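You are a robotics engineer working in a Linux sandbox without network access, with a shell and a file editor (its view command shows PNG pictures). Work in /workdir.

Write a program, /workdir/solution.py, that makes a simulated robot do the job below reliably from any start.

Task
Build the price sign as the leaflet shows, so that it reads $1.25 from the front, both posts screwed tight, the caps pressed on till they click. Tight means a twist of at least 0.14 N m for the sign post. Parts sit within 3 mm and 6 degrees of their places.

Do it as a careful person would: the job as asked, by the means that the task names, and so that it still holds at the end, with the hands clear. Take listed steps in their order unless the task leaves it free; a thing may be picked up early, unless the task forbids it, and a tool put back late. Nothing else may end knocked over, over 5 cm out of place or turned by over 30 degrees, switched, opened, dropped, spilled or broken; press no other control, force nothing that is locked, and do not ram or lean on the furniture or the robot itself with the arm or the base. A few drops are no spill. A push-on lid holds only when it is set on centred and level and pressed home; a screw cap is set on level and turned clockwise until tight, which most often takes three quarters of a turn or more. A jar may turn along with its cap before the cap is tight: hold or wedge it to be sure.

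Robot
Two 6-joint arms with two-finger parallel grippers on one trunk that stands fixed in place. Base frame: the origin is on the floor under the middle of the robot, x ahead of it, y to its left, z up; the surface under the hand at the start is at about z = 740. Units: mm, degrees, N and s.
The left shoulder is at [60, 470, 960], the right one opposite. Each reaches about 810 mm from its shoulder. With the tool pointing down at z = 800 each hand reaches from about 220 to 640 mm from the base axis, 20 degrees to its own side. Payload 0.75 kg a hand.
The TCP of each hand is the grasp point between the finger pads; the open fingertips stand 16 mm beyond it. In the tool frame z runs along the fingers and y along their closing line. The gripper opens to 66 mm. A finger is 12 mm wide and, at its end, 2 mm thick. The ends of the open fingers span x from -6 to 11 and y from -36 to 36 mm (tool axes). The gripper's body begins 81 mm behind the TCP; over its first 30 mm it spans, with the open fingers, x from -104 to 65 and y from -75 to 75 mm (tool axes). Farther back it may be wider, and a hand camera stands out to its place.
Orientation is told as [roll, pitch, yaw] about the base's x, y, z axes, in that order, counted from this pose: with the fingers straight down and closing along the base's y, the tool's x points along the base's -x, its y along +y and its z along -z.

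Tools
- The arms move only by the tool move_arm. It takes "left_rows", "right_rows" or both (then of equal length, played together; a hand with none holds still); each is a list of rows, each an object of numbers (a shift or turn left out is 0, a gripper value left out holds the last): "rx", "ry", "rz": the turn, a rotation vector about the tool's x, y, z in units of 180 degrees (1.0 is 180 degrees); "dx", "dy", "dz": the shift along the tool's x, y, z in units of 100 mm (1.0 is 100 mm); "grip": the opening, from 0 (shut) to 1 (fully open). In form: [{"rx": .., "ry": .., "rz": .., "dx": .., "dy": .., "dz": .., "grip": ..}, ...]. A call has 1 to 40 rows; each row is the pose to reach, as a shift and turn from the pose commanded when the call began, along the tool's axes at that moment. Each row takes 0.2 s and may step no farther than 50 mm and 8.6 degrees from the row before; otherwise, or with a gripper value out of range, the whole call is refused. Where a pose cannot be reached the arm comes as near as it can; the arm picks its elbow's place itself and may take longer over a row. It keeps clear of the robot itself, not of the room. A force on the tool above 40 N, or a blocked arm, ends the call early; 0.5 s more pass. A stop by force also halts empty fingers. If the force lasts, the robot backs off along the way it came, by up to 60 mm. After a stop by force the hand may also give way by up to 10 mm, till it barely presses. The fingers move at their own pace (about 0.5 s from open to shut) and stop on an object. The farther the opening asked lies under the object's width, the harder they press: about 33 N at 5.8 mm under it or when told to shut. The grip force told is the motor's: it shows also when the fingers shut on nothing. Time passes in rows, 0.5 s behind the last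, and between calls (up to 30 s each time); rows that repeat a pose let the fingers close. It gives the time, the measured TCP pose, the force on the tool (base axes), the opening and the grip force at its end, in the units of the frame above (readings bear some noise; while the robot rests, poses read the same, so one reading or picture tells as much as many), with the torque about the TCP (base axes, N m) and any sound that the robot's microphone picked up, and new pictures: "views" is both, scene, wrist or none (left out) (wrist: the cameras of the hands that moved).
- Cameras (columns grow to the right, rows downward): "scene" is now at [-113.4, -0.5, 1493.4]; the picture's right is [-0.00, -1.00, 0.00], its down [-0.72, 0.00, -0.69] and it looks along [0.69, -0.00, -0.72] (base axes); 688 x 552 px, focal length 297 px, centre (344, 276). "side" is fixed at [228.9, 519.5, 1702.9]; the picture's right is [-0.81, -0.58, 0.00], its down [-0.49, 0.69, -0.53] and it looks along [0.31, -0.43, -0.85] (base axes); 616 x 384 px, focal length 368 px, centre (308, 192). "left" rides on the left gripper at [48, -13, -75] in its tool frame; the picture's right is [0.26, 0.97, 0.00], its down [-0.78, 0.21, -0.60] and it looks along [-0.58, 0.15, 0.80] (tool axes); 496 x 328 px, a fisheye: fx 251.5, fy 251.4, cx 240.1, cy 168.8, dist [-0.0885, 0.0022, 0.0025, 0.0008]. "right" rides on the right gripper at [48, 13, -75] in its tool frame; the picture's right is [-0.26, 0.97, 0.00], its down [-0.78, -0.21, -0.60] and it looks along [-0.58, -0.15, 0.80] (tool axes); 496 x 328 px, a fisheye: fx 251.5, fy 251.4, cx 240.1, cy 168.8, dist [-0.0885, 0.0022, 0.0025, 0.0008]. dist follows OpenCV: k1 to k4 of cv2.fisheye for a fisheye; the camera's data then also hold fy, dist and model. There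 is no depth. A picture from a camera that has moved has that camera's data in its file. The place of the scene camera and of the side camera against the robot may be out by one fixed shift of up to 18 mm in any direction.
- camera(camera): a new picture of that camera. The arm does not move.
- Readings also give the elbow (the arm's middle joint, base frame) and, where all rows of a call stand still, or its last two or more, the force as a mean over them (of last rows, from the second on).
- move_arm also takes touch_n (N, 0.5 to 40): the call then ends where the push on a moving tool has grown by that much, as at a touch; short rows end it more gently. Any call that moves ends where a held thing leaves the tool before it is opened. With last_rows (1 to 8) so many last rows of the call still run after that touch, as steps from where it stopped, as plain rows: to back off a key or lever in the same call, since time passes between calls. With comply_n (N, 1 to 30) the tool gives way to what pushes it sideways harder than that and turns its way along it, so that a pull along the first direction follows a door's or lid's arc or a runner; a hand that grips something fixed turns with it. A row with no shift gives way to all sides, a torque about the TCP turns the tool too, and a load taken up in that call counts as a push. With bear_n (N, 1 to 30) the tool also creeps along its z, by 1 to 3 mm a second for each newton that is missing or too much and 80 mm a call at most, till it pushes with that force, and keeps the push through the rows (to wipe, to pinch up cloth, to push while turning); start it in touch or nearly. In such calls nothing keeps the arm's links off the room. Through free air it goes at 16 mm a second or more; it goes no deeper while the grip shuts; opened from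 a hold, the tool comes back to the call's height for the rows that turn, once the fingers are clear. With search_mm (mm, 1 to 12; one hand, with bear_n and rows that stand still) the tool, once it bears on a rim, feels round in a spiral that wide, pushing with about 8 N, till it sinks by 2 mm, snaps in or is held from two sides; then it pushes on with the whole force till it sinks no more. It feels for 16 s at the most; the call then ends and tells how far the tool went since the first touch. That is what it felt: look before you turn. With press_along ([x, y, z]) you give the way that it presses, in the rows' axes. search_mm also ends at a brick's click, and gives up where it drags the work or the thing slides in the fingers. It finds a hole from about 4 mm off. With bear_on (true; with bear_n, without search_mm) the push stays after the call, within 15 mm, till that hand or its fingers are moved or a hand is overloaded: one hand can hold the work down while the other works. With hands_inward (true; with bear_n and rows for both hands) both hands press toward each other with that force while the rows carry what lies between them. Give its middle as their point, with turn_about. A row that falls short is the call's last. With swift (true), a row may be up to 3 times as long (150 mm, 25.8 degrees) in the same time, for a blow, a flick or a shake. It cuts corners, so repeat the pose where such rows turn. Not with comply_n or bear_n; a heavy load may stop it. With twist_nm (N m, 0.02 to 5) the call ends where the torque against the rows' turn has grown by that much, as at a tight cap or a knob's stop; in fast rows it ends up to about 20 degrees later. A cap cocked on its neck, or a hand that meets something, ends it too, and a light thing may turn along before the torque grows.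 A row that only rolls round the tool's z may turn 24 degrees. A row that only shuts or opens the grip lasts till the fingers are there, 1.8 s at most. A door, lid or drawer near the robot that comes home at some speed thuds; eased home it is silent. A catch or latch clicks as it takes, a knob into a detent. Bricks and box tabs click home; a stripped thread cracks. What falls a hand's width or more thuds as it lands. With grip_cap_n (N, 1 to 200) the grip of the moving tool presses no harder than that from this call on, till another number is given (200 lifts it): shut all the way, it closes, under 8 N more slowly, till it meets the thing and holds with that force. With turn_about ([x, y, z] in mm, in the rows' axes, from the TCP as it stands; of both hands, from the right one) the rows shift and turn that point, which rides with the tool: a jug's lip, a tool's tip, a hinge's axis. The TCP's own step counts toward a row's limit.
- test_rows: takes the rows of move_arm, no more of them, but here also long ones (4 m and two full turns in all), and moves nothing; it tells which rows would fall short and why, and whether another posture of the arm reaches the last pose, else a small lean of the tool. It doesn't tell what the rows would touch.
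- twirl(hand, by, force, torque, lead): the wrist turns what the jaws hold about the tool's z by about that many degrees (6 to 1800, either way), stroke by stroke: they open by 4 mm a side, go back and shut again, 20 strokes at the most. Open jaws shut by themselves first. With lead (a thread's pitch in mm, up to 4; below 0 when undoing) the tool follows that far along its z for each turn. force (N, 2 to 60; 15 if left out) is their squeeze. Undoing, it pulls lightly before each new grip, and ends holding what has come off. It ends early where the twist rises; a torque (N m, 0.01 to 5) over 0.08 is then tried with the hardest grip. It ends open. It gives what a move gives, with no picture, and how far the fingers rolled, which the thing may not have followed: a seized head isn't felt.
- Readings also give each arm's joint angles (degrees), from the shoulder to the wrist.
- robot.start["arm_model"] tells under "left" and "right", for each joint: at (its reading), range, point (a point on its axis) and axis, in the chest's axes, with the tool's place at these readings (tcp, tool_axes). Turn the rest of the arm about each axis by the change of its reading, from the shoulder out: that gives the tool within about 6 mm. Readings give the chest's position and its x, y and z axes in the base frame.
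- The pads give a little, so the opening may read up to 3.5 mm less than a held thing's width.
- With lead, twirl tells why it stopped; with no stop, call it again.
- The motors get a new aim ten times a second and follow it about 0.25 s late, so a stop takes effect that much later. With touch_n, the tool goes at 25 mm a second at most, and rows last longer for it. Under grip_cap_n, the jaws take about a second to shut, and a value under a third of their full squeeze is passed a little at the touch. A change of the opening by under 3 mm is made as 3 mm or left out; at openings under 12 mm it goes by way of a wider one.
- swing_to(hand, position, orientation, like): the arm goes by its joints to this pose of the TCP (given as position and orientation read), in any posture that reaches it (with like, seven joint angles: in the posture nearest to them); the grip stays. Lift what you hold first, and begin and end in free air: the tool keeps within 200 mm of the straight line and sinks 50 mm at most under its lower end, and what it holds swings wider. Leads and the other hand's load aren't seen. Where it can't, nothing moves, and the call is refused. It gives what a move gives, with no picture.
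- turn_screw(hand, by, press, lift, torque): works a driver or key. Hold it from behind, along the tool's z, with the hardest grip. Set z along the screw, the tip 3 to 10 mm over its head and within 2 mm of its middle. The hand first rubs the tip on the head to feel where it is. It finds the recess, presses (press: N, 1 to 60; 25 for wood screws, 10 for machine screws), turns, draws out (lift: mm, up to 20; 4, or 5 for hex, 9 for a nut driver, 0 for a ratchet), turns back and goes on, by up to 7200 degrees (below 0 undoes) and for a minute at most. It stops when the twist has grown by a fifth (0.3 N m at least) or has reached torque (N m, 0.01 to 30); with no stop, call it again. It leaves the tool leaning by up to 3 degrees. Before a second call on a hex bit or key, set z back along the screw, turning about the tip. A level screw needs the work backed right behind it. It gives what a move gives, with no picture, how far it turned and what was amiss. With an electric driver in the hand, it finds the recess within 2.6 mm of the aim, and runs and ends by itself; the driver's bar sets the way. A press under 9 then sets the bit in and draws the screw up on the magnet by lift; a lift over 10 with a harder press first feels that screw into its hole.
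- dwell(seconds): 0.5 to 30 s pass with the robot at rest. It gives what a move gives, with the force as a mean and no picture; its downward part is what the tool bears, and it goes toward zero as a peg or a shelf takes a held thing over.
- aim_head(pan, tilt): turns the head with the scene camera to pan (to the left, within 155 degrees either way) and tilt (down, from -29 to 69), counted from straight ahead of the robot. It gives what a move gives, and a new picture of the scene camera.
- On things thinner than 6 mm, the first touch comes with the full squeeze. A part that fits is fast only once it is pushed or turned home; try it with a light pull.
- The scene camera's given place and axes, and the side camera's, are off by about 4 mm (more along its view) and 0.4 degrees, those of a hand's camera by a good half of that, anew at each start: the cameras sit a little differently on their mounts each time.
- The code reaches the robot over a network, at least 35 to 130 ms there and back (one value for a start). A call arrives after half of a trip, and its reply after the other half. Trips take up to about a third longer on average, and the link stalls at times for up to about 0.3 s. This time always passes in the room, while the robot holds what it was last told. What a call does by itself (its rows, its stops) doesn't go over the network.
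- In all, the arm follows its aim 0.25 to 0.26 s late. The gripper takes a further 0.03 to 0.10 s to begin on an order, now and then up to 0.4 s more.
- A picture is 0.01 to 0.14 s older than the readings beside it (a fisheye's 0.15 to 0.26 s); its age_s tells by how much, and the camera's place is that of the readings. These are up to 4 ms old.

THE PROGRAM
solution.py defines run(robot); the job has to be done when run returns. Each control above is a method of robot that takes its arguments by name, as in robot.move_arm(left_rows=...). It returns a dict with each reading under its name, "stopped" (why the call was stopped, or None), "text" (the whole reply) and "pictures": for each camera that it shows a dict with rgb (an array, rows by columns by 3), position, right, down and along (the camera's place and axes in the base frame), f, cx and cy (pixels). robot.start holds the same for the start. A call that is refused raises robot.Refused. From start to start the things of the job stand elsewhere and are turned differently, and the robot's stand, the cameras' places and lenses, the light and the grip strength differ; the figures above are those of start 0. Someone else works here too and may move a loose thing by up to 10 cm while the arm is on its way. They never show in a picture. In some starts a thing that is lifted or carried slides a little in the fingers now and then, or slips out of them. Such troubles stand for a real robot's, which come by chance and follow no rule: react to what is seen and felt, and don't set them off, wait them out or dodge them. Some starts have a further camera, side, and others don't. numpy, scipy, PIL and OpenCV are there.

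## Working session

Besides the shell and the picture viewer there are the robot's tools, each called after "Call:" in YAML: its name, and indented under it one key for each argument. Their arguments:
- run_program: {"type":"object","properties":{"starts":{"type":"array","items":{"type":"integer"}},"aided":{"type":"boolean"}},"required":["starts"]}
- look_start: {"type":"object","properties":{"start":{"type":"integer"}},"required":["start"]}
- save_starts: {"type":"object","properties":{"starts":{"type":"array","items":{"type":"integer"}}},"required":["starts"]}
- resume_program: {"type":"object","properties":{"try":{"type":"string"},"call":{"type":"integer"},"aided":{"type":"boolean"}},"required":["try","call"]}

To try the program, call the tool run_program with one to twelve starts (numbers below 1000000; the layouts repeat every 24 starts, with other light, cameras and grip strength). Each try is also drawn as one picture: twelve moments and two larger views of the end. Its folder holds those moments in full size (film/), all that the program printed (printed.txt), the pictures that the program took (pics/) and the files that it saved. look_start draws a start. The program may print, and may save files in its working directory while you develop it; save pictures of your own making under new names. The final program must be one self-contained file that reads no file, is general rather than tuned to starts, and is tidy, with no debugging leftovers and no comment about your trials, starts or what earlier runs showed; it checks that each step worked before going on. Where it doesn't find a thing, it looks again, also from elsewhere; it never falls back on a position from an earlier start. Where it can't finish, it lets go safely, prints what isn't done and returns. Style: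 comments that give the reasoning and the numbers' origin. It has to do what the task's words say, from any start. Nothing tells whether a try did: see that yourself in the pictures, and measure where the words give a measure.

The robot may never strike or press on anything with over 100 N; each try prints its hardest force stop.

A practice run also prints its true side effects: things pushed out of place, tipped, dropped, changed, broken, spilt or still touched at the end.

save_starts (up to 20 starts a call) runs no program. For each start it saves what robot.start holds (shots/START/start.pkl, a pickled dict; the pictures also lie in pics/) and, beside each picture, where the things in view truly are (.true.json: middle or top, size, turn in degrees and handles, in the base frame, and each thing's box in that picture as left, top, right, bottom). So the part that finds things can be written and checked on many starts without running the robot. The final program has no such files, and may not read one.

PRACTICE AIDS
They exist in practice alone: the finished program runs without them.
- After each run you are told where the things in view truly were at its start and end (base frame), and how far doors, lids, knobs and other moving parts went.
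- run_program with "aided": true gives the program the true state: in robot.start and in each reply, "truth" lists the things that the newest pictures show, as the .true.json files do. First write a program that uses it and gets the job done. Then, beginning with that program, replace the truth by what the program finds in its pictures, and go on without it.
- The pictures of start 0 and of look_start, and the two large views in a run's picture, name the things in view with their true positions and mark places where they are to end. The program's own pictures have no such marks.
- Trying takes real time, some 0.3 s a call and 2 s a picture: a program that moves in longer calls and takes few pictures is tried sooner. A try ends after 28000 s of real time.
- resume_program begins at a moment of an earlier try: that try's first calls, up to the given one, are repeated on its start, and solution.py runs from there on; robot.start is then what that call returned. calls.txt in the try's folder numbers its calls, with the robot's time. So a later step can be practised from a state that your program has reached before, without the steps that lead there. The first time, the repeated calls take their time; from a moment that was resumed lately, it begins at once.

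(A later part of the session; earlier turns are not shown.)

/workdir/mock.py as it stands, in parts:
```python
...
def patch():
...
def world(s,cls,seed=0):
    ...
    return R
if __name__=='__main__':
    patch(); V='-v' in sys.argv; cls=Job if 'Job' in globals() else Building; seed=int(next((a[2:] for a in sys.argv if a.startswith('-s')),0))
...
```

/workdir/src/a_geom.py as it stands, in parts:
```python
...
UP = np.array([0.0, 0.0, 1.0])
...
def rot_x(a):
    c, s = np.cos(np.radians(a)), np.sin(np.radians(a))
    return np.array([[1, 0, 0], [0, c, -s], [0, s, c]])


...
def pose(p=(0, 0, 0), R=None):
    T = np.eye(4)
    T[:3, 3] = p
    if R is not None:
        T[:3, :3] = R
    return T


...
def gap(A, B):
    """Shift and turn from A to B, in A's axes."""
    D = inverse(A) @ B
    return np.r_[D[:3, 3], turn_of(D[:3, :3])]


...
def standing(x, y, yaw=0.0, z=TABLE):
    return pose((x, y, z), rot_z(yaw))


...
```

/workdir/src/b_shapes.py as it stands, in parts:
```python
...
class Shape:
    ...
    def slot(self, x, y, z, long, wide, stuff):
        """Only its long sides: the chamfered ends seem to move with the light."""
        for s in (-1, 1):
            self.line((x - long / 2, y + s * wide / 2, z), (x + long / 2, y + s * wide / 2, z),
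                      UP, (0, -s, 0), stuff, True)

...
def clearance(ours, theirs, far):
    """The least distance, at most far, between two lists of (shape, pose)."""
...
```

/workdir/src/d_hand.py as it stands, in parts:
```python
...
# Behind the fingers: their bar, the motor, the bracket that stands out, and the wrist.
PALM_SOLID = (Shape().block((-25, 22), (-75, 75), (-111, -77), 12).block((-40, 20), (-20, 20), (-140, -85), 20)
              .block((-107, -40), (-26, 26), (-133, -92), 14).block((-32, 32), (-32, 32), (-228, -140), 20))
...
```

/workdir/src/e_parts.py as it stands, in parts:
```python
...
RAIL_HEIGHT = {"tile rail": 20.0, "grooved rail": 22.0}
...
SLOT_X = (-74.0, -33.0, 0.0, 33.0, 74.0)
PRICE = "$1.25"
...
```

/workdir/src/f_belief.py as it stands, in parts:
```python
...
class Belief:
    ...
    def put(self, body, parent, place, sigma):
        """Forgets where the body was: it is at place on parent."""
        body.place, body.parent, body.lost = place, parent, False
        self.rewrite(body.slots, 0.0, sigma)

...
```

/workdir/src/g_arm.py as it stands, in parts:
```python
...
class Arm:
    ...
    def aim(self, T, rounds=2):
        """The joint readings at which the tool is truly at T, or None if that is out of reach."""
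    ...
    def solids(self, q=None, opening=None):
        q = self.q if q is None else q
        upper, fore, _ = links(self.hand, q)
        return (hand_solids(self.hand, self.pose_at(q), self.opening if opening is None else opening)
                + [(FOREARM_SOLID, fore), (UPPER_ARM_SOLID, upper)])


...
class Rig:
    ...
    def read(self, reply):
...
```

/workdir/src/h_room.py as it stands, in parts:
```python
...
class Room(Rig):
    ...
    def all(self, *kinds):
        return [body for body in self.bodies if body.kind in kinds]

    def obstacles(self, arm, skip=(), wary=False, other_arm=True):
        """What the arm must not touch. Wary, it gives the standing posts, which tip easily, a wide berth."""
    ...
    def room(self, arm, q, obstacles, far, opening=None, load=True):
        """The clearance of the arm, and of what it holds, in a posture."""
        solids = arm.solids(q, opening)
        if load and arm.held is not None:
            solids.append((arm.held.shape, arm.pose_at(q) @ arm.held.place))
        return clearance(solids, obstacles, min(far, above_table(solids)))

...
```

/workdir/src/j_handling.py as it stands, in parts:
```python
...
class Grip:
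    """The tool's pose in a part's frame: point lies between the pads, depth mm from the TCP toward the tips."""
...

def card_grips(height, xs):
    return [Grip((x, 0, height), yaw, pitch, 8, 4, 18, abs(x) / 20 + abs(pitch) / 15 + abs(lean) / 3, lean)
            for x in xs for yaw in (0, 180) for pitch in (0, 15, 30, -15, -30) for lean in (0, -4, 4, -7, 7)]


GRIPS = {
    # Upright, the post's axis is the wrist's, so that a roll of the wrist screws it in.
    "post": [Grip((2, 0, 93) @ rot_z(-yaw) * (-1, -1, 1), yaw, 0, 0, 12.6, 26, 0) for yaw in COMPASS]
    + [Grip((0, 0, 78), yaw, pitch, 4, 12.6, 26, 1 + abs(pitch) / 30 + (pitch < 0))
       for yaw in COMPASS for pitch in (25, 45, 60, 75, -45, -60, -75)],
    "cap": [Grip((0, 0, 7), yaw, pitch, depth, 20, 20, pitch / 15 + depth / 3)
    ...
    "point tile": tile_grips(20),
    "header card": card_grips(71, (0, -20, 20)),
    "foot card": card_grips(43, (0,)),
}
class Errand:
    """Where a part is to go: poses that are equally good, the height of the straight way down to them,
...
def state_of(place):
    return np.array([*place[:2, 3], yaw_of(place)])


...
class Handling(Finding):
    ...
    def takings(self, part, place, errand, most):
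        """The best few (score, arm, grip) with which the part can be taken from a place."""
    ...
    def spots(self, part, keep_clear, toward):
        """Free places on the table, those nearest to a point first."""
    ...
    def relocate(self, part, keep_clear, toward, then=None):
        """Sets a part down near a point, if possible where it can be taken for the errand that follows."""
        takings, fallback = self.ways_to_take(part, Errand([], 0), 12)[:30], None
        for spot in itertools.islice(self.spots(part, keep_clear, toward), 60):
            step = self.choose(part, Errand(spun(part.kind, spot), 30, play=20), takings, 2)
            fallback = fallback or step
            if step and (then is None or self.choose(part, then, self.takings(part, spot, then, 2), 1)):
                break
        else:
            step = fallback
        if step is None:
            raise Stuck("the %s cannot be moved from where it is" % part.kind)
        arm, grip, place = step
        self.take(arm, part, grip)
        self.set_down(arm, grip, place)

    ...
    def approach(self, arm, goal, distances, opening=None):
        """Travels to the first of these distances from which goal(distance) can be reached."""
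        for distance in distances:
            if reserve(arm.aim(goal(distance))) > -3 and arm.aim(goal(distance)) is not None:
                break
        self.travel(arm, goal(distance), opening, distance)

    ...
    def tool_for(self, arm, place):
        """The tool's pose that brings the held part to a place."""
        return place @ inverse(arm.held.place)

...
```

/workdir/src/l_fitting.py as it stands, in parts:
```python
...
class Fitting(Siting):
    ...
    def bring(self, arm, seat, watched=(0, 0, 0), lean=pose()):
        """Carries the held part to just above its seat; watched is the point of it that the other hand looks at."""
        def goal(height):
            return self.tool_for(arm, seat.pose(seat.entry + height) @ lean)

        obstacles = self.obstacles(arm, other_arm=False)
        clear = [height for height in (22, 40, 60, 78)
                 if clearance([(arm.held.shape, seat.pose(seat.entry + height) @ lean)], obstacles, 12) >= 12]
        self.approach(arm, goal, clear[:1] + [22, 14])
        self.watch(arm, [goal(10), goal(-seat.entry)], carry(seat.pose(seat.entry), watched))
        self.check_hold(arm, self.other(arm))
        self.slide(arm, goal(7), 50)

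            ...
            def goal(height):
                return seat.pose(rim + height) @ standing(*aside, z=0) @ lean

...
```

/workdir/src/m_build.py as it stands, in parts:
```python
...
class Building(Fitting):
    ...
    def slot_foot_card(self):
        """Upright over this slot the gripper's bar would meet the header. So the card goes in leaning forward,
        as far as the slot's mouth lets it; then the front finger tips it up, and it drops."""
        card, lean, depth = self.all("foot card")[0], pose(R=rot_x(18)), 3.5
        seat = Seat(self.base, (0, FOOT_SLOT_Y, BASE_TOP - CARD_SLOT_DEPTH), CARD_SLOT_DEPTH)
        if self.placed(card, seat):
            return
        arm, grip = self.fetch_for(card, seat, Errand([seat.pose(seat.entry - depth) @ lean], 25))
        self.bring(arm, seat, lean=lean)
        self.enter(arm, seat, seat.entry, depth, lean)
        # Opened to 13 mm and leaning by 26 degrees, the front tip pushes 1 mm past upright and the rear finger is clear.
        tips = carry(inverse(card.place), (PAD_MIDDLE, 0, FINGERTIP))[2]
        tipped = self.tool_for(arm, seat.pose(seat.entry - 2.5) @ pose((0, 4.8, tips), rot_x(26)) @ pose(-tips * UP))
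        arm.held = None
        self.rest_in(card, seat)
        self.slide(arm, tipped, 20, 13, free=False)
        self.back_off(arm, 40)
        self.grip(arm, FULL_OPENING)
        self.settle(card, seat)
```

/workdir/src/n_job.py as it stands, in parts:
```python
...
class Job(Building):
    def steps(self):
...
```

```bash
# The job: the steps in the leaflet's order, each tried again after a mishap.
# ---------------------------------------------------------------------------

KIT = ("rack", "stand", "base", "tile rail", "grooved rail", "cap", "cap", "post", "post")
TRIES = 6


class Job(Building):
    def steps(self):
        yield "finding the parts", self.survey
        yield "bringing the base within reach", lambda: self.place_base(self.base)
        for kind in RAIL_HEIGHT:
            yield "bringing the %s within reach" % kind, functools.partial(self.gather_rail, kind)
        for side, x in (("right", STUD_X), ("left", -STUD_X)):
            yield "screwing on the %s post" % side, functools.partial(self.mount_post, x)
        for side, x in (("right", STUD_X), ("left", -STUD_X)):
            yield "tightening the %s post" % side, functools.partial(self.tighten, x)
        yield "the tile rail", functools.partial(self.hang_rail, "tile rail")
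        for sign, x in zip(PRICE, SLOT_X):
            yield "the tile '%s'" % sign, functools.partial(self.slot_tile, sign, x)
        yield "the grooved rail", functools.partial(self.hang_rail, "grooved rail")
        for side, x in (("right", STUD_X), ("left", -STUD_X)):
            yield "the %s cap" % side, functools.partial(self.press_cap, x)
        yield "the header card", self.slot_header
        yield "the foot card", self.slot_foot_card

    def survey(self):
        if self.base is None:
            for arm in self.arms.values():
                self.swing(arm, REST[arm.hand])
                self.calibrate_camera(arm)
            self.call("aim_head", pan=0, tilt=48)
            for kind in KIT:
                self.expect(kind)
            self.base = self.all("base")[0]
        self.find(24)
        lost = sorted({body.kind for body in self.bodies if body.lost})
        if lost:
            raise Stuck("not found: " + ", ".join(lost))
        self.tiles = self.read_tiles(self.all("rack")[0])

    def get_clear(self):
        """After a mishap: notes what has slipped out, and takes both hands away from what they were at."""
        for arm in self.arms.values():
            if arm.held is not None and not self.holds(arm):
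                part, arm.held = arm.held, None
                self.belief.attach(part, None)
                part.lost = True
            if arm.held is not None:
                self.lift(arm)
            elif self.room(arm, arm.q, self.obstacles(arm, other_arm=False), 15) < 15:
                self.back_off(arm, 60)

    def attempt(self, name, step):
        for tries in range(TRIES):
            try:
                if tries:
                    self.get_clear()
                    self.look(*self.arms.values())
                if self.base is not None:
                    self.views = self.views if tries else []
                    self.find(14 if tries else 5)
                step()
                return True
            except (Stuck, self.robot.Refused) as trouble:
                print("%s: %s" % (name, trouble))
        return False

    def finish(self):
        """Sets down what is still held and takes the hands clear."""
        for arm in self.arms.values():
            try:
                self.get_clear()
                if arm.held is not None:
                    self.relocate(arm.held, footprint(self.base), PARKING[False])
                self.withdraw(arm)
            except (Stuck, self.robot.Refused) as trouble:
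                print("while clearing the hands: %s" % trouble)

    def work(self):
        steps = list(self.steps())
        while steps and self.attempt(*steps[0]):
            steps.pop(0)
        self.finish()
        print("Not done: " + ", ".join(name for name, _ in steps) if steps else "The sign is built and reads " + PRICE)


def run(robot):
    Job(robot).work()
E
sed -i 's/^import itertools$/import functools\nimport itertools/' src/a_geom.py
python - <<'E'
s=open('/workdir/mock.py').read()
a=s.index('def patch():'); b=s.index('V=False; LOG=[]')
s=s[:a]+'''def patch():
    f0=Rig.follow
    def follow(self,arm,path,*a,**k):
        assert all(q is not None for q in path)
        self.robot.q[arm.hand]=np.array(path[-1]); out=f0(self,arm,path,*a,**k)
        if k.get('push') is not None and abs(k['push'][2])>10: self.sounds.append('click')
        return 'torque' if 'twist_nm' in k else out
    Rig.follow=follow
    def look(self,*arms): self.call('dwell',seconds=.5); return {b:1. for b in self.bodies}
    Finding.look=look
    def clasp(self,arm,grip,what): self.grip(arm,grip.width); V and print('   %s takes %s yaw %d pitch %d at %s t=%d'%(arm.hand,what,grip.yaw,grip.pitch,grip.point,self.robot.clock)); LOG.append(what[:2]+what[-1]+':'+arm.hand[0]+str(grip.pitch)+('/%d'%gap(grip.place,grip.approach)[3].round() if 'card' in what else ''))
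    Handling.clasp=clasp
    r0=Building.roll
    def roll(self,arm,to,**k):
        r0(self,arm,to,**k); self.robot.q[arm.hand][5]=to; self.read(self.robot.reply()); return 'torque' if k else None
    Building.roll=roll
'''+s[b:]
s=s.replace("for (p,w),sign in zip(RACK_PLACES.items(),'53$.271'): R.add('tile' if w>30 else 'point tile',pose(p),np.zeros(6),rack).sign=sign","for (k,p),sign in zip(CONTENTS['rack'],'53$.271'): R.tiles[sign]=R.add(k,pose(p),np.zeros(6),rack)")
s=s.replace("    return R\nif __name","    for b in R.bodies: b.checked=True\n    R.base=R.all('base')[0]\n    return R\nif __name")
s=s.replace("exec(open('t14.py').read()); ","").replace("try: exec(sys.argv[1])","try:\n            for name,step in list(R.steps())[1:]: step()\n            R.finish()").replace("sys.argv[2:]","sys.argv[1:]").replace("err='STUCK '+","err='STUCK '+name+': '+")
open('/workdir/mock.py','w').write(s)
E
python mock.py 0 -v 2>&1 | tail -32
```

```text
   left takes tile rail yaw 180 pitch 0 at [ 0.  0. 11.] t=10
   left takes stud yaw 345 pitch 0 at [-112.     7.5   25.5] t=31
   left takes stud yaw 285 pitch 0 at [-112.     7.5   25.5] t=56
   right takes grooved rail yaw 180 pitch 0 at [ 0.  0. 11.] t=81
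   left takes post yaw 240 pitch 0 at [ 1.    1.73 93.  ] t=109
   left takes post yaw 240 pitch 0 at [ 1.    1.73 93.  ] t=142
   left takes post yaw 240 pitch 0 at [ 1.    1.73 93.  ] t=162
   left takes post yaw 240 pitch 0 at [ 1.    1.73 93.  ] t=192
   left takes post's foot yaw 45 pitch 45 at [ 0.  0. 24.] t=217
   left takes post's foot yaw 15 pitch 45 at [ 0.  0. 24.] t=236
   left takes tile rail yaw 180 pitch 0 at [20.  0. 11.] t=255
   right takes tile yaw 90 pitch 38 at [ 0.  0. 66.] t=297
   right takes tile yaw 90 pitch 38 at [ 0.  0. 66.] t=332
   right takes point tile yaw 90 pitch 44 at [ 0.  0. 66.] t=363
   right takes tile yaw 90 pitch 44 at [ 0.  0. 66.] t=395
   right takes tile yaw 90 pitch 44 at [ 0.  0. 66.] t=424
   left takes grooved rail yaw 180 pitch 15 at [ 0.  0. 11.] t=457
   left takes cap yaw 300 pitch 0 at [0. 0. 7.] t=490
   left takes cap yaw 30 pitch 0 at [0. 0. 7.] t=527
   left takes header card yaw 0 pitch 0 at [ 0.  0. 71.] t=562
0 cpu 26 t=587 til:l0 std:l0 std:l0 grl:r0 pot:l0 pot:l0 pot:l0 pot:l0 pot:l45 pot:l45 til:l0 tie:r38 tie:r38 poe:r44 tie:r44 tie:r44 grl:l15 cap:l0 cap:l0 hed:l0/-7 STUCK the foot card: no grip on the foot card suits fetch_for fetch
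```

```bash
cd /workdir; cat > t31.py <<'E'
import sys; sys.argv=['x']
exec(open('mock.py').read().split("if __name__")[0]); patch()
def built(s,state):
    R=world(s,Job); b=R.base; b.place=standing(*state)
    for p,x in zip(R.all('post'),(112,-112)): R.belief.put(p,b,pose((x,7.5,16.2)),np.zeros(6))
    for p,x in zip(R.all('cap'),(112,-112)): R.belief.put(p,b,pose((x,7.5,152.2)),np.zeros(6))
    R.belief.put(R.all('tile rail')[0],b,pose((0,7.5,56.2)),np.zeros(6)); R.belief.put(R.all('grooved rail')[0],b,pose((0,7.5,130.2)),np.zeros(6))
    for sg,x in zip(PRICE,SLOT_X): R.belief.put(R.tiles[sg],b,pose((x,7.5,62.2)),np.zeros(6))
    R.belief.put(R.all('header card')[0],b,pose((0,7.5,141.2)),np.zeros(6)); return R
if __name__=='__main__':
  for state in ((370,135,-28),(400,160,-10),(340,110,-46)):
    R=built(0,state); card=R.all('foot card')[0]; arm=R.left
    print(state,[(g.yaw,g.pitch,round(sc,1)) for sc,a,g in R.takings(card,card.pose,Errand([],0),4)][:8])
    for ang in (16,18,20):
      for g in GRIPS['foot card']:
        if g.cost<=1 and abs(gap(g.place,g.approach)[3])<1:
            T=R.base.pose@pose((0,-32.5,11.5),rot_x(ang))@g.place; q=arm.aim(T); S=arm.solids(q,12)
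            print(ang,g.yaw,g.pitch,q.round(),[round(clearance(S[i:j],R.obstacles(arm,[card],other_arm=False),30),1) for i,j in ((0,2),(2,3),(3,4),(4,6))]) if state[0]==370 or ang==18 and g.pitch==0 else 0
E
python t31.py
```

```text
(370, 135, -28) [(0, 0, np.float64(4.7)), (180, 0, np.float64(4.6)), (0, 0, np.float64(4.0)), (180, -15, np.float64(3.9)), (180, 0, np.float64(3.9)), (0, 15, np.float64(3.9)), (0, 0, np.float64(3.4)), (180, 0, np.float64(3.3))]
16 0 0 [ 58.  42.  79. -15.  68.  37.] [np.float64(23.7), np.float64(1.0), 30, 30]
16 0 15 [ 61.  35.  94. -28.  51.  49.] [np.float64(22.3), np.float64(-4.5), 30, 30]
16 0 -15 [55. 51. 62. -7. 88. 31.] [np.float64(21.9), np.float64(-6.7), 30, 30]
16 180 0 [  58.   41.   81.  -15.   68. -143.] [np.float64(23.7), np.float64(1.0), 30, 30]
16 180 15 [  55.   50.   64.   -7.   87. -149.] [np.float64(22.3), np.float64(-4.5), np.float64(27.6), 30]
16 180 -15 [  62.   34.   95.  -28.   50. -130.] [np.float64(21.9), np.float64(-6.7), 30, 30]
18 0 0 [ 59.  43.  78. -16.  70.  38.] [np.float64(26.1), np.float64(3.4), 30, 30]
18 0 15 [ 62.  36.  92. -29.  53.  50.] [np.float64(22.2), np.float64(-2.9), 30, 30]
18 0 -15 [56. 52. 60. -8. 90. 32.] [np.float64(23.7), np.float64(-5.1), 30, 30]
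18 180 0 [  59.   42.   79.  -16.   69. -141.] [np.float64(26.1), np.float64(3.4), 30, 30]
18 180 15 [  56.   51.   62.   -8.   89. -148.] [np.float64(22.2), np.float64(-2.9), 30, 30]
18 180 -15 [  63.   35.   94.  -30.   52. -129.] [np.float64(23.7), np.float64(-5.1), 30, 30]
20 0 0 [ 60.  44.  76. -18.  72.  39.] [np.float64(26.0), np.float64(5.5), 30, 30]
20 0 15 [ 63.  37.  91. -31.  55.  51.] [np.float64(21.8), np.float64(-0.3), 30, 30]
20 0 -15 [ 57.  54.  58. -10.  91.  33.] [np.float64(23.3), np.float64(-1.1), 30, 30]
20 180 0 [  60.   43.   78.  -18.   71. -140.] [np.float64(26.0), np.float64(5.5), 30, 30]
20 180 15 [  57.   52.   60.   -9.   90. -147.] [np.float64(21.8), np.float64(-0.3), 30, 30]
20 180 -15 [  63.   36.   93.  -31.   54. -128.] [np.float64(23.3), np.float64(-1.1), 30, 30]
(400, 160, -10) [(0, 0, np.float64(4.7)), (180, 0, np.float64(4.6)), (0, 0, np.float64(4.0)), (180, -15, np.float64(3.9)), (180, 0, np.float64(3.9)), (0, 15, np.float64(3.9)), (0, 0, np.float64(3.4)), (180, 0, np.float64(3.3))]
18 0 0 [ 52.  47.  69. -14.  77.  47.] [np.float64(26.1), np.float64(3.4), 30, 30]
18 180 0 [  53.   46.   71.  -14.   76. -133.] [np.float64(26.1), np.float64(3.4), 30, 30]
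(340, 110, -46) [(0, 0, np.float64(4.7)), (180, 0, np.float64(4.6)), (0, 0, np.float64(4.0)), (180, -15, np.float64(3.9)), (180, 0, np.float64(3.9)), (0, 15, np.float64(3.9)), (0, 0, np.float64(3.4)), (180, 0, np.float64(3.3))]
18 0 0 [ 65.  39.  85. -19.  64.  29.] [np.float64(26.1), np.float64(3.4), 30, 30]
18 180 0 [  65.   38.   87.  -19.   63. -151.] [np.float64(26.1), np.float64(3.4), 30, 30]
```

```bash
cd /workdir; python - <<'E'
def sub(f, a, b):
    s=open(f).read(); assert s.count(a)==1, (f,a,s.count(a)); open(f,'w').write(s.replace(a,b))
sub('src/d_hand.py','(-111, -77)','(-111, -80)')
sub('src/m_build.py','pose(R=rot_x(18)), 3.5','pose(R=rot_x(18.5)), 3.5')
sub('src/j_handling.py','''def card_grips(height, xs):
    return [Grip((x, 0, height), yaw, pitch, 8, 4, 18, abs(x) / 20 + abs(pitch) / 15 + abs(lean) / 3, lean)
            for x in xs for yaw in (0, 180) for pitch in (0, 15, 30, -15, -30) for lean in (0, -4, 4, -7, 7)]
''','''def card_grips(height, xs, pitches):
    """By the faces. The stand is at the end of the arm's reach, but a leaning hand pries at the card in its slot."""
    return [Grip((x, 0, height), yaw, pitch, 8, 4, 18, abs(x) / 30 + abs(pitch) / 30 + abs(lean), lean)
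            for x in xs for yaw in (0, 180) for pitch in pitches for lean in (0, -2, 2, -3.5, 3.5, -5, 5, -7, 7)]
''')
sub('src/j_handling.py','card_grips(71, (0, -20, 20))','card_grips(71, (0, -25, 25), range(-45, 46, 15))')
sub('src/j_handling.py','card_grips(43, (0,))','card_grips(43, (0,), (0,))')
E
(python mock.py 0 1 2 3 4 5 6 7 8 9 10 11 > /tmp/a.txt 2>&1 & python mock.py 12 13 14 15 16 17 18 19 20 21 22 23 > /tmp/b.txt 2>&1; wait; cat /tmp/a.txt /tmp/b.txt | sed -E 's/(pot:l0 )+/P /; s/(tie:r[0-9]+ |poe:r[0-9]+ )+/T /; s/pot:l45 //g' | cut -c1-250)
```

```text
0 cpu 35 t=598 til:l0 std:l0 std:l0 grl:r0 P til:l0 T grl:l15 cap:l0 cap:l0 hed:l15/-2 fod:l0/0 STUCK the foot card: no free path for the left arm bring approach travel
1 cpu 34 t=647 P std:l35 std:l20 std:l0 til:r0 grl:r0 pot:l0 pot:l0 pot:l0 pot:l0 til:l0 T grl:l0 cap:l0 cap:l0 hed:l30/-2 fod:l0/0 STUCK the foot card: no free path for the left arm bring approach travel
2 cpu 35 t=655 std:r35 std:r0 std:l0 til:r0 grl:r0 P til:l0 T grl:l15 cap:l0 cap:l0 hed:l30/-2 fod:l0/0 STUCK the foot card: no free path for the left arm bring approach travel
3 cpu 37 t=623 std:r20 std:l0 std:l20 grl:r0 P til:l15 T grl:l0 cap:l0 cap:l0 hed:l30/-2 fod:l0/0 STUCK the foot card: no free path for the left arm bring approach travel
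4 cpu 30 t=600 til:l0 std:l0 std:l0 grl:r0 P til:l0 T grl:l15 cap:l0 cap:l0 hed:l30/-2 fod:l0/0 STUCK the foot card: no free path for the left arm bring approach travel
5 cpu 28 t=617 std:l0 std:l0 std:l0 til:r0 grl:r0 P til:l15 T grl:l15 cap:l0 cap:l0 hed:l30/-2 fod:l0/0 STUCK the foot card: no free path for the left arm bring approach travel
6 cpu 1 t=36 std:l0 std:l0 STUCK bringing the grooved rail within reach: the grooved rail cannot be moved from where it is relocate
7 cpu 32 t=607 std:l0 std:l0 til:r0 grl:r0 P til:l15 T grl:l15 cap:l0 cap:l0 hed:l30/-2 fod:l0/0 STUCK the foot card: no free path for the left arm bring approach travel
8 cpu 31 t=709 std:l0 std:l35 std:l0 std:l0 til:r0 grl:r15 P til:l0 T grl:l15 cap:l0 cap:l0 hed:l30/-2 fod:l0/0 
9 cpu 27 t=323 std:r20 grl:r0 pot:l25 P til:l0 til:r0 til:r0 STUCK the tile rail: no grip on the tile rail suits fetch_for fetch
10 cpu 42 t=602 std:l0 grl:r0 P pot:l52 til:r0 til:l15 T grl:l0 cap:l0 cap:l0 hed:l-15/2 fod:l0/0 STUCK the foot card: no free path for the left arm bring approach travel
11 cpu 32 t=715 std:l0 std:l20 std:l0 til:r30 grl:r0 P til:l0 T grl:r0 grl:l15 cap:l0 cap:l0 hed:l15/-2 fod:l0/0 
12 cpu 33 t=675 std:r20 std:l35 std:l20 til:r0 grl:r0 P til:l0 T grl:l0 cap:l0 cap:l0 hed:l30/-2 fod:l0/0 
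13 cpu 33 t=618 std:l0 std:l35 til:r0 grl:r0 P til:l15 T grl:l15 cap:l0 cap:l0 hed:l30/-2 fod:l0/0 STUCK the foot card: no free path for the left arm bring approach travel
14 cpu 29 t=564 std:l0 grl:r0 P til:l15 T grl:l15 cap:l0 cap:l0 hed:l-15/2 fod:l0/0 STUCK the foot card: no free path for the left arm bring approach travel
15 cpu 38 t=665 std:l35 std:l0 std:l20 til:r0 grl:r15 P til:l15 T grl:l15 cap:l0 cap:l0 hed:l30/-2 fod:l0/0 STUCK the foot card: no free path for the left arm bring approach travel
16 cpu 32 t=698 std:l0 std:l0 std:l0 std:l0 til:r15 grl:r0 P til:l0 T grl:l0 cap:l0 cap:l0 hed:l30/-2 fod:l0/0 
17 cpu 28 t=629 std:l0 til:r0 grl:r0 P til:l0 T grl:l15 cap:l0 cap:l0 hed:l30/-2 fod:l0/0 
18 cpu 39 t=719 P std:l0 std:l0 std:l35 std:l20 std:l0 til:r0 grl:r0 pot:l0 pot:l0 pot:l0 pot:l0 til:l0 T grl:l15 cap:l0 cap:l0 hed:l30/-2 fod:l0/0 STUCK the foot card: no free path for the left arm bring approach travel
19 cpu 34 t=676 std:l0 std:l20 std:l0 std:l0 til:r15 grl:r0 P til:l0 T grl:l15 cap:l15 cap:l0 hed:l30/-2 fod:l0/0 STUCK the foot card: no free path for the left arm bring approach travel
20 cpu 38 t=613 std:l0 std:l0 til:r0 grl:r0 P til:l15 T grl:l15 cap:l0 cap:l0 hed:l30/-2 fod:l0/0 STUCK the foot card: no free path for the left arm bring approach travel
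21 cpu 38 t=625 std:l0 std:l20 til:r0 grl:r0 P til:l0 T grl:l15 cap:l0 cap:l0 hed:l30/-2 fod:l0/0 STUCK the foot card: no free path for the left arm bring approach travel
22 cpu 33 t=590 std:l0 til:r0 grl:r0 P til:l0 T grl:l15 cap:l0 cap:l0 hed:l30/-2 fod:l0/0 STUCK the foot card: no free path for the left arm bring approach travel
23 cpu 28 t=641 std:r20 til:r15 grl:r15 P til:l0 T grl:r0 grl:l15 cap:l0 cap:l0 hed:l15/-2 fod:l0/0 
```

```bash
cd /workdir; python - <<'E'
def sub(f, a, b):
    s=open(f).read(); assert s.count(a)==1, (f,a,s.count(a)); open(f,'w').write(s.replace(a,b))
sub('src/l_fitting.py','''            return self.tool_for(arm, seat.pose(seat.entry + height) @ lean)

        obstacles = self.obstacles(arm, other_arm=False)
        clear = [height for height in (22, 40, 60, 78)
                 if clearance([(arm.held.shape, seat.pose(seat.entry + height) @ lean)], obstacles, 12) >= 12]
        self.approach(arm, goal, clear[:1] + [22, 14])
''','''            return self.tool_for(arm, seat.pose(seat.entry) @ lean @ pose(UP * height))

        obstacles, postures = self.obstacles(arm, other_arm=False), {h: arm.aim(goal(h)) for h in (22, 40, 60, 78)}
        clear = [h for h, q in postures.items() if q is not None and self.room(arm, q, obstacles, 16) >= 16]
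        self.approach(arm, goal, clear[:1] + [22, 14])
''')
sub('src/l_fitting.py','[goal(10), goal(-seat.entry)]','[goal(10), goal(-min(seat.entry, 15) * (lean[2, 2] == 1))]')
E
cat > t32.py <<'E'
import sys; A=sys.argv[1:]; sys.argv=['x']
exec(open('mock.py').read().split("if __name__")[0]); patch()
for s in map(int,A):
    R=world(s,Job); print(s,[(b.kind,state_of(b.pose).round()) for b in R.bodies if b.kind in LOOKS])
    try:
        for name,step in list(R.steps())[1:9]:
            step(); print(' ',name,[(b.kind[:4],state_of(b.pose).round()) for b in R.bodies if b.kind in('base','tile rail','grooved rail')])
    except Stuck as e: print(e)
    for r in R.all('tile rail','grooved rail'): print(r.kind,state_of(r.pose),[(a.hand,g.point[0],g.yaw,g.pitch) for sc,a,g in R.takings(r,r.pose,Errand([],0),6)][:8])
E
python t32.py 6 9 | sed 's/array//g; s/np.float64//g' | cut -c1-330
```

```text
6 [('base', ([402., 177., -27.])), ('tile rail', ([375., -10.,  -9.])), ('rack', ([ 588., -140.,  -90.])), ('grooved rail', ([636., 137., -88.])), ('stand', ([638., 420., -90.])), ('post', ([558., 341., 103.])), ('post', ([460., 410., 124.])), ('cap', ([360., 371.,  77.])), ('cap', ([482., 539.,  49.]))]
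  bringing the base within reach [('base', ([368., 148., -30.])), ('tile', ([375., -10.,  -9.])), ('groo', ([636., 137., -88.]))]
  bringing the tile rail within reach [('base', ([368., 148., -30.])), ('tile', ([375., -10.,  -9.])), ('groo', ([636., 137., -88.]))]
the grooved rail cannot be moved from where it is
tile rail [375. -10.  -9.] [('right', (0.0), 0, 0), ('left', (0.0), 0, 15), ('right', (0.0), 0, 15), ('right', (0.0), 180, 0), ('left', (-20.0), 0, 15), ('right', (-20.0), 0, 0), ('right', (-20.0), 0, 15), ('right', (-20.0), 180, 0)]
grooved rail [636. 137. -88.] []
9 [('base', ([355.,  28., -82.])), ('tile rail', ([507.,  61., 101.])), ('rack', ([ 588., -240.,  -90.])), ('grooved rail', ([ 417., -326.,    7.])), ('stand', ([638., 320., -90.])), ('post', ([586., 112.,  80.])), ('post', ([487., 324.,  91.])), ('cap', ([561., 298.,  54.])), ('cap', ([437., 474., -50.]))]
  bringing the base within reach [('base', ([343., 122., -43.])), ('tile', ([507.,  61., 101.])), ('groo', ([ 417., -326.,    7.]))]
  bringing the tile rail within reach [('base', ([343., 122., -43.])), ('tile', ([507.,  61., 101.])), ('groo', ([ 417., -326.,    7.]))]
  bringing the grooved rail within reach [('base', ([343., 122., -43.])), ('tile', ([507.,  61., 101.])), ('groo', ([300., -20., -60.]))]
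  screwing on the right post [('base', ([343., 122., -43.])), ('tile', ([507.,  61., 101.])), ('groo', ([300., -20., -60.]))]
  screwing on the left post [('base', ([343., 122., -43.])), ('tile', ([507.,  61., 101.])), ('groo', ([300., -20., -60.]))]
  tightening the right post [('base', ([343., 122., -43.])), ('tile', ([507.,  61., 101.])), ('groo', ([300., -20., -60.]))]
  tightening the left post [('base', ([343., 122., -43.])), ('tile', ([507.,  61., 101.])), ('groo', ([300., -20., -60.]))]
no grip on the tile rail suits
tile rail [ 260. -120.  105.] [('right', (0.0), 0, 0), ('right', (0.0), 0, 0), ('right', (0.0), 180, 0), ('right', (20.0), 0, 0), ('right', (-20.0), 0, 0), ('right', (0.0), 180, 0), ('right', (20.0), 0, 0), ('right', (-80.0), 0, 0)]
grooved rail [300. -20. -60.] [('right', (0.0), 180, 0), ('right', (0.0), 0, 0), ('right', (20.0), 180, 0), ('right', (0.0), 180, 15), ('left', (0.0), 0, 15), ('left', (0.0), 0, 0), ('right', (0.0), 180, 0), ('right', (20.0), 0, 0)]
```

```bash
cd /workdir; python - <<'E'
def sub(f, a, b):
    s=open(f).read(); assert s.count(a)==1, (f,a,s.count(a)); open(f,'w').write(s.replace(a,b))
sub('src/n_job.py','''        for kind in RAIL_HEIGHT:
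            yield "bringing the %s within reach" % kind, functools.partial(self.gather_rail, kind)
''','')
sub('src/n_job.py','''        for sign, x in zip(PRICE''','''        yield "bringing the grooved rail within reach", functools.partial(self.gather_rail, "grooved rail")
        for sign, x in zip(PRICE''')
sub('src/j_handling.py','itertools.islice(self.spots(part, keep_clear, toward), 60)','itertools.islice(self.spots(part, keep_clear, toward), 150)')
E
cat > mockall.sh <<'E'
(python mock.py $1 0 1 2 3 4 5 6 7 8 9 10 11 > /tmp/a.txt 2>&1 & python mock.py $1 12 13 14 15 16 17 18 19 20 21 22 23 > /tmp/b.txt 2>&1; wait; cat /tmp/a.txt /tmp/b.txt | sed -E 's/(pot:l0 )+/P /; s/(tie:r[0-9]+ |poe:r[0-9]+ )+/T /; s/pot:l45 //g' | cut -c1-250 > /tmp/c.txt; grep -c -v STUCK /tmp/c.txt; grep -E "STUCK|Error" /tmp/c.txt)
E
bash mockall.sh; grep -E "^(6|9) " /tmp/c.txt
```

```text
21
6 cpu 9 t=220 std:l0 std:l0 P til:l0 STUCK bringing the grooved rail within reach: the grooved rail cannot be moved from where it is relocate
10 cpu 40 t=596 std:l0 P pot:l52 til:r0 til:l15 grl:r0 T grl:l15 cap:l0 cap:l0 hed:l-15/2 fod:l0/0 STUCK the foot card: no free path for the left arm bring approach travel
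20 cpu 37 t=610 std:l0 std:l0 P til:r0 til:l15 grl:r0 T grl:l15 cap:l0 cap:l0 hed:l30/-2 fod:l0/0 STUCK the foot card: no free path for the left arm bring approach travel
6 cpu 9 t=220 std:l0 std:l0 P til:l0 STUCK bringing the grooved rail within reach: the grooved rail cannot be moved from where it is relocate
9 cpu 34 t=668 std:r20 pot:l25 P til:l0 til:l0 grl:r0 T grl:l15 cap:l0 cap:l0 hed:l30/-2 fod:l0/0 
```

```bash
cd /workdir; wc -l src/*.py; ls
```

```text
   164 src/a_geom.py
   173 src/b_shapes.py
   184 src/c_view.py
    58 src/d_hand.py
    92 src/e_parts.py
    77 src/explib.py
   140 src/f_belief.py
   226 src/g_arm.py
   198 src/h_room.py
   345 src/i_finding.py
   300 src/j_handling.py
   208 src/k_site.py
   164 src/l_fitting.py
   225 src/m_build.py
    89 src/n_job.py
    84 src/rec.py
  2727 total
bundle.pkl
bundle.py
bundle2.py
dev.py
ex1.py
ex2.py
ex3.py
ex4.py
ex5.py
ex6.py
ex7.py
exlib.py
faces.pkl
lay.py
looks13.pkl
mk.py
mock.py
mockall.sh
mounts.pkl
mv13.pkl
pics
refine.py
runs
shots
solution.py
src
start0
t1.py
t10.py
t11.py
t12.py
t13.py
t14.py
t15.py
t16.py
t17.py
t18.py
t19.py
t2.py
t20.py
t21.py
t22.py
t23.py
t24.py
t25.py
t26.py
t27.py
t28.py
t29.py
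t3.py
t30.py
t31.py
t32.py
t4.py
t5.py
t6.py
t7.py
t8.py
t9.py
tile.py
v
views.pkl
zoom.py
```

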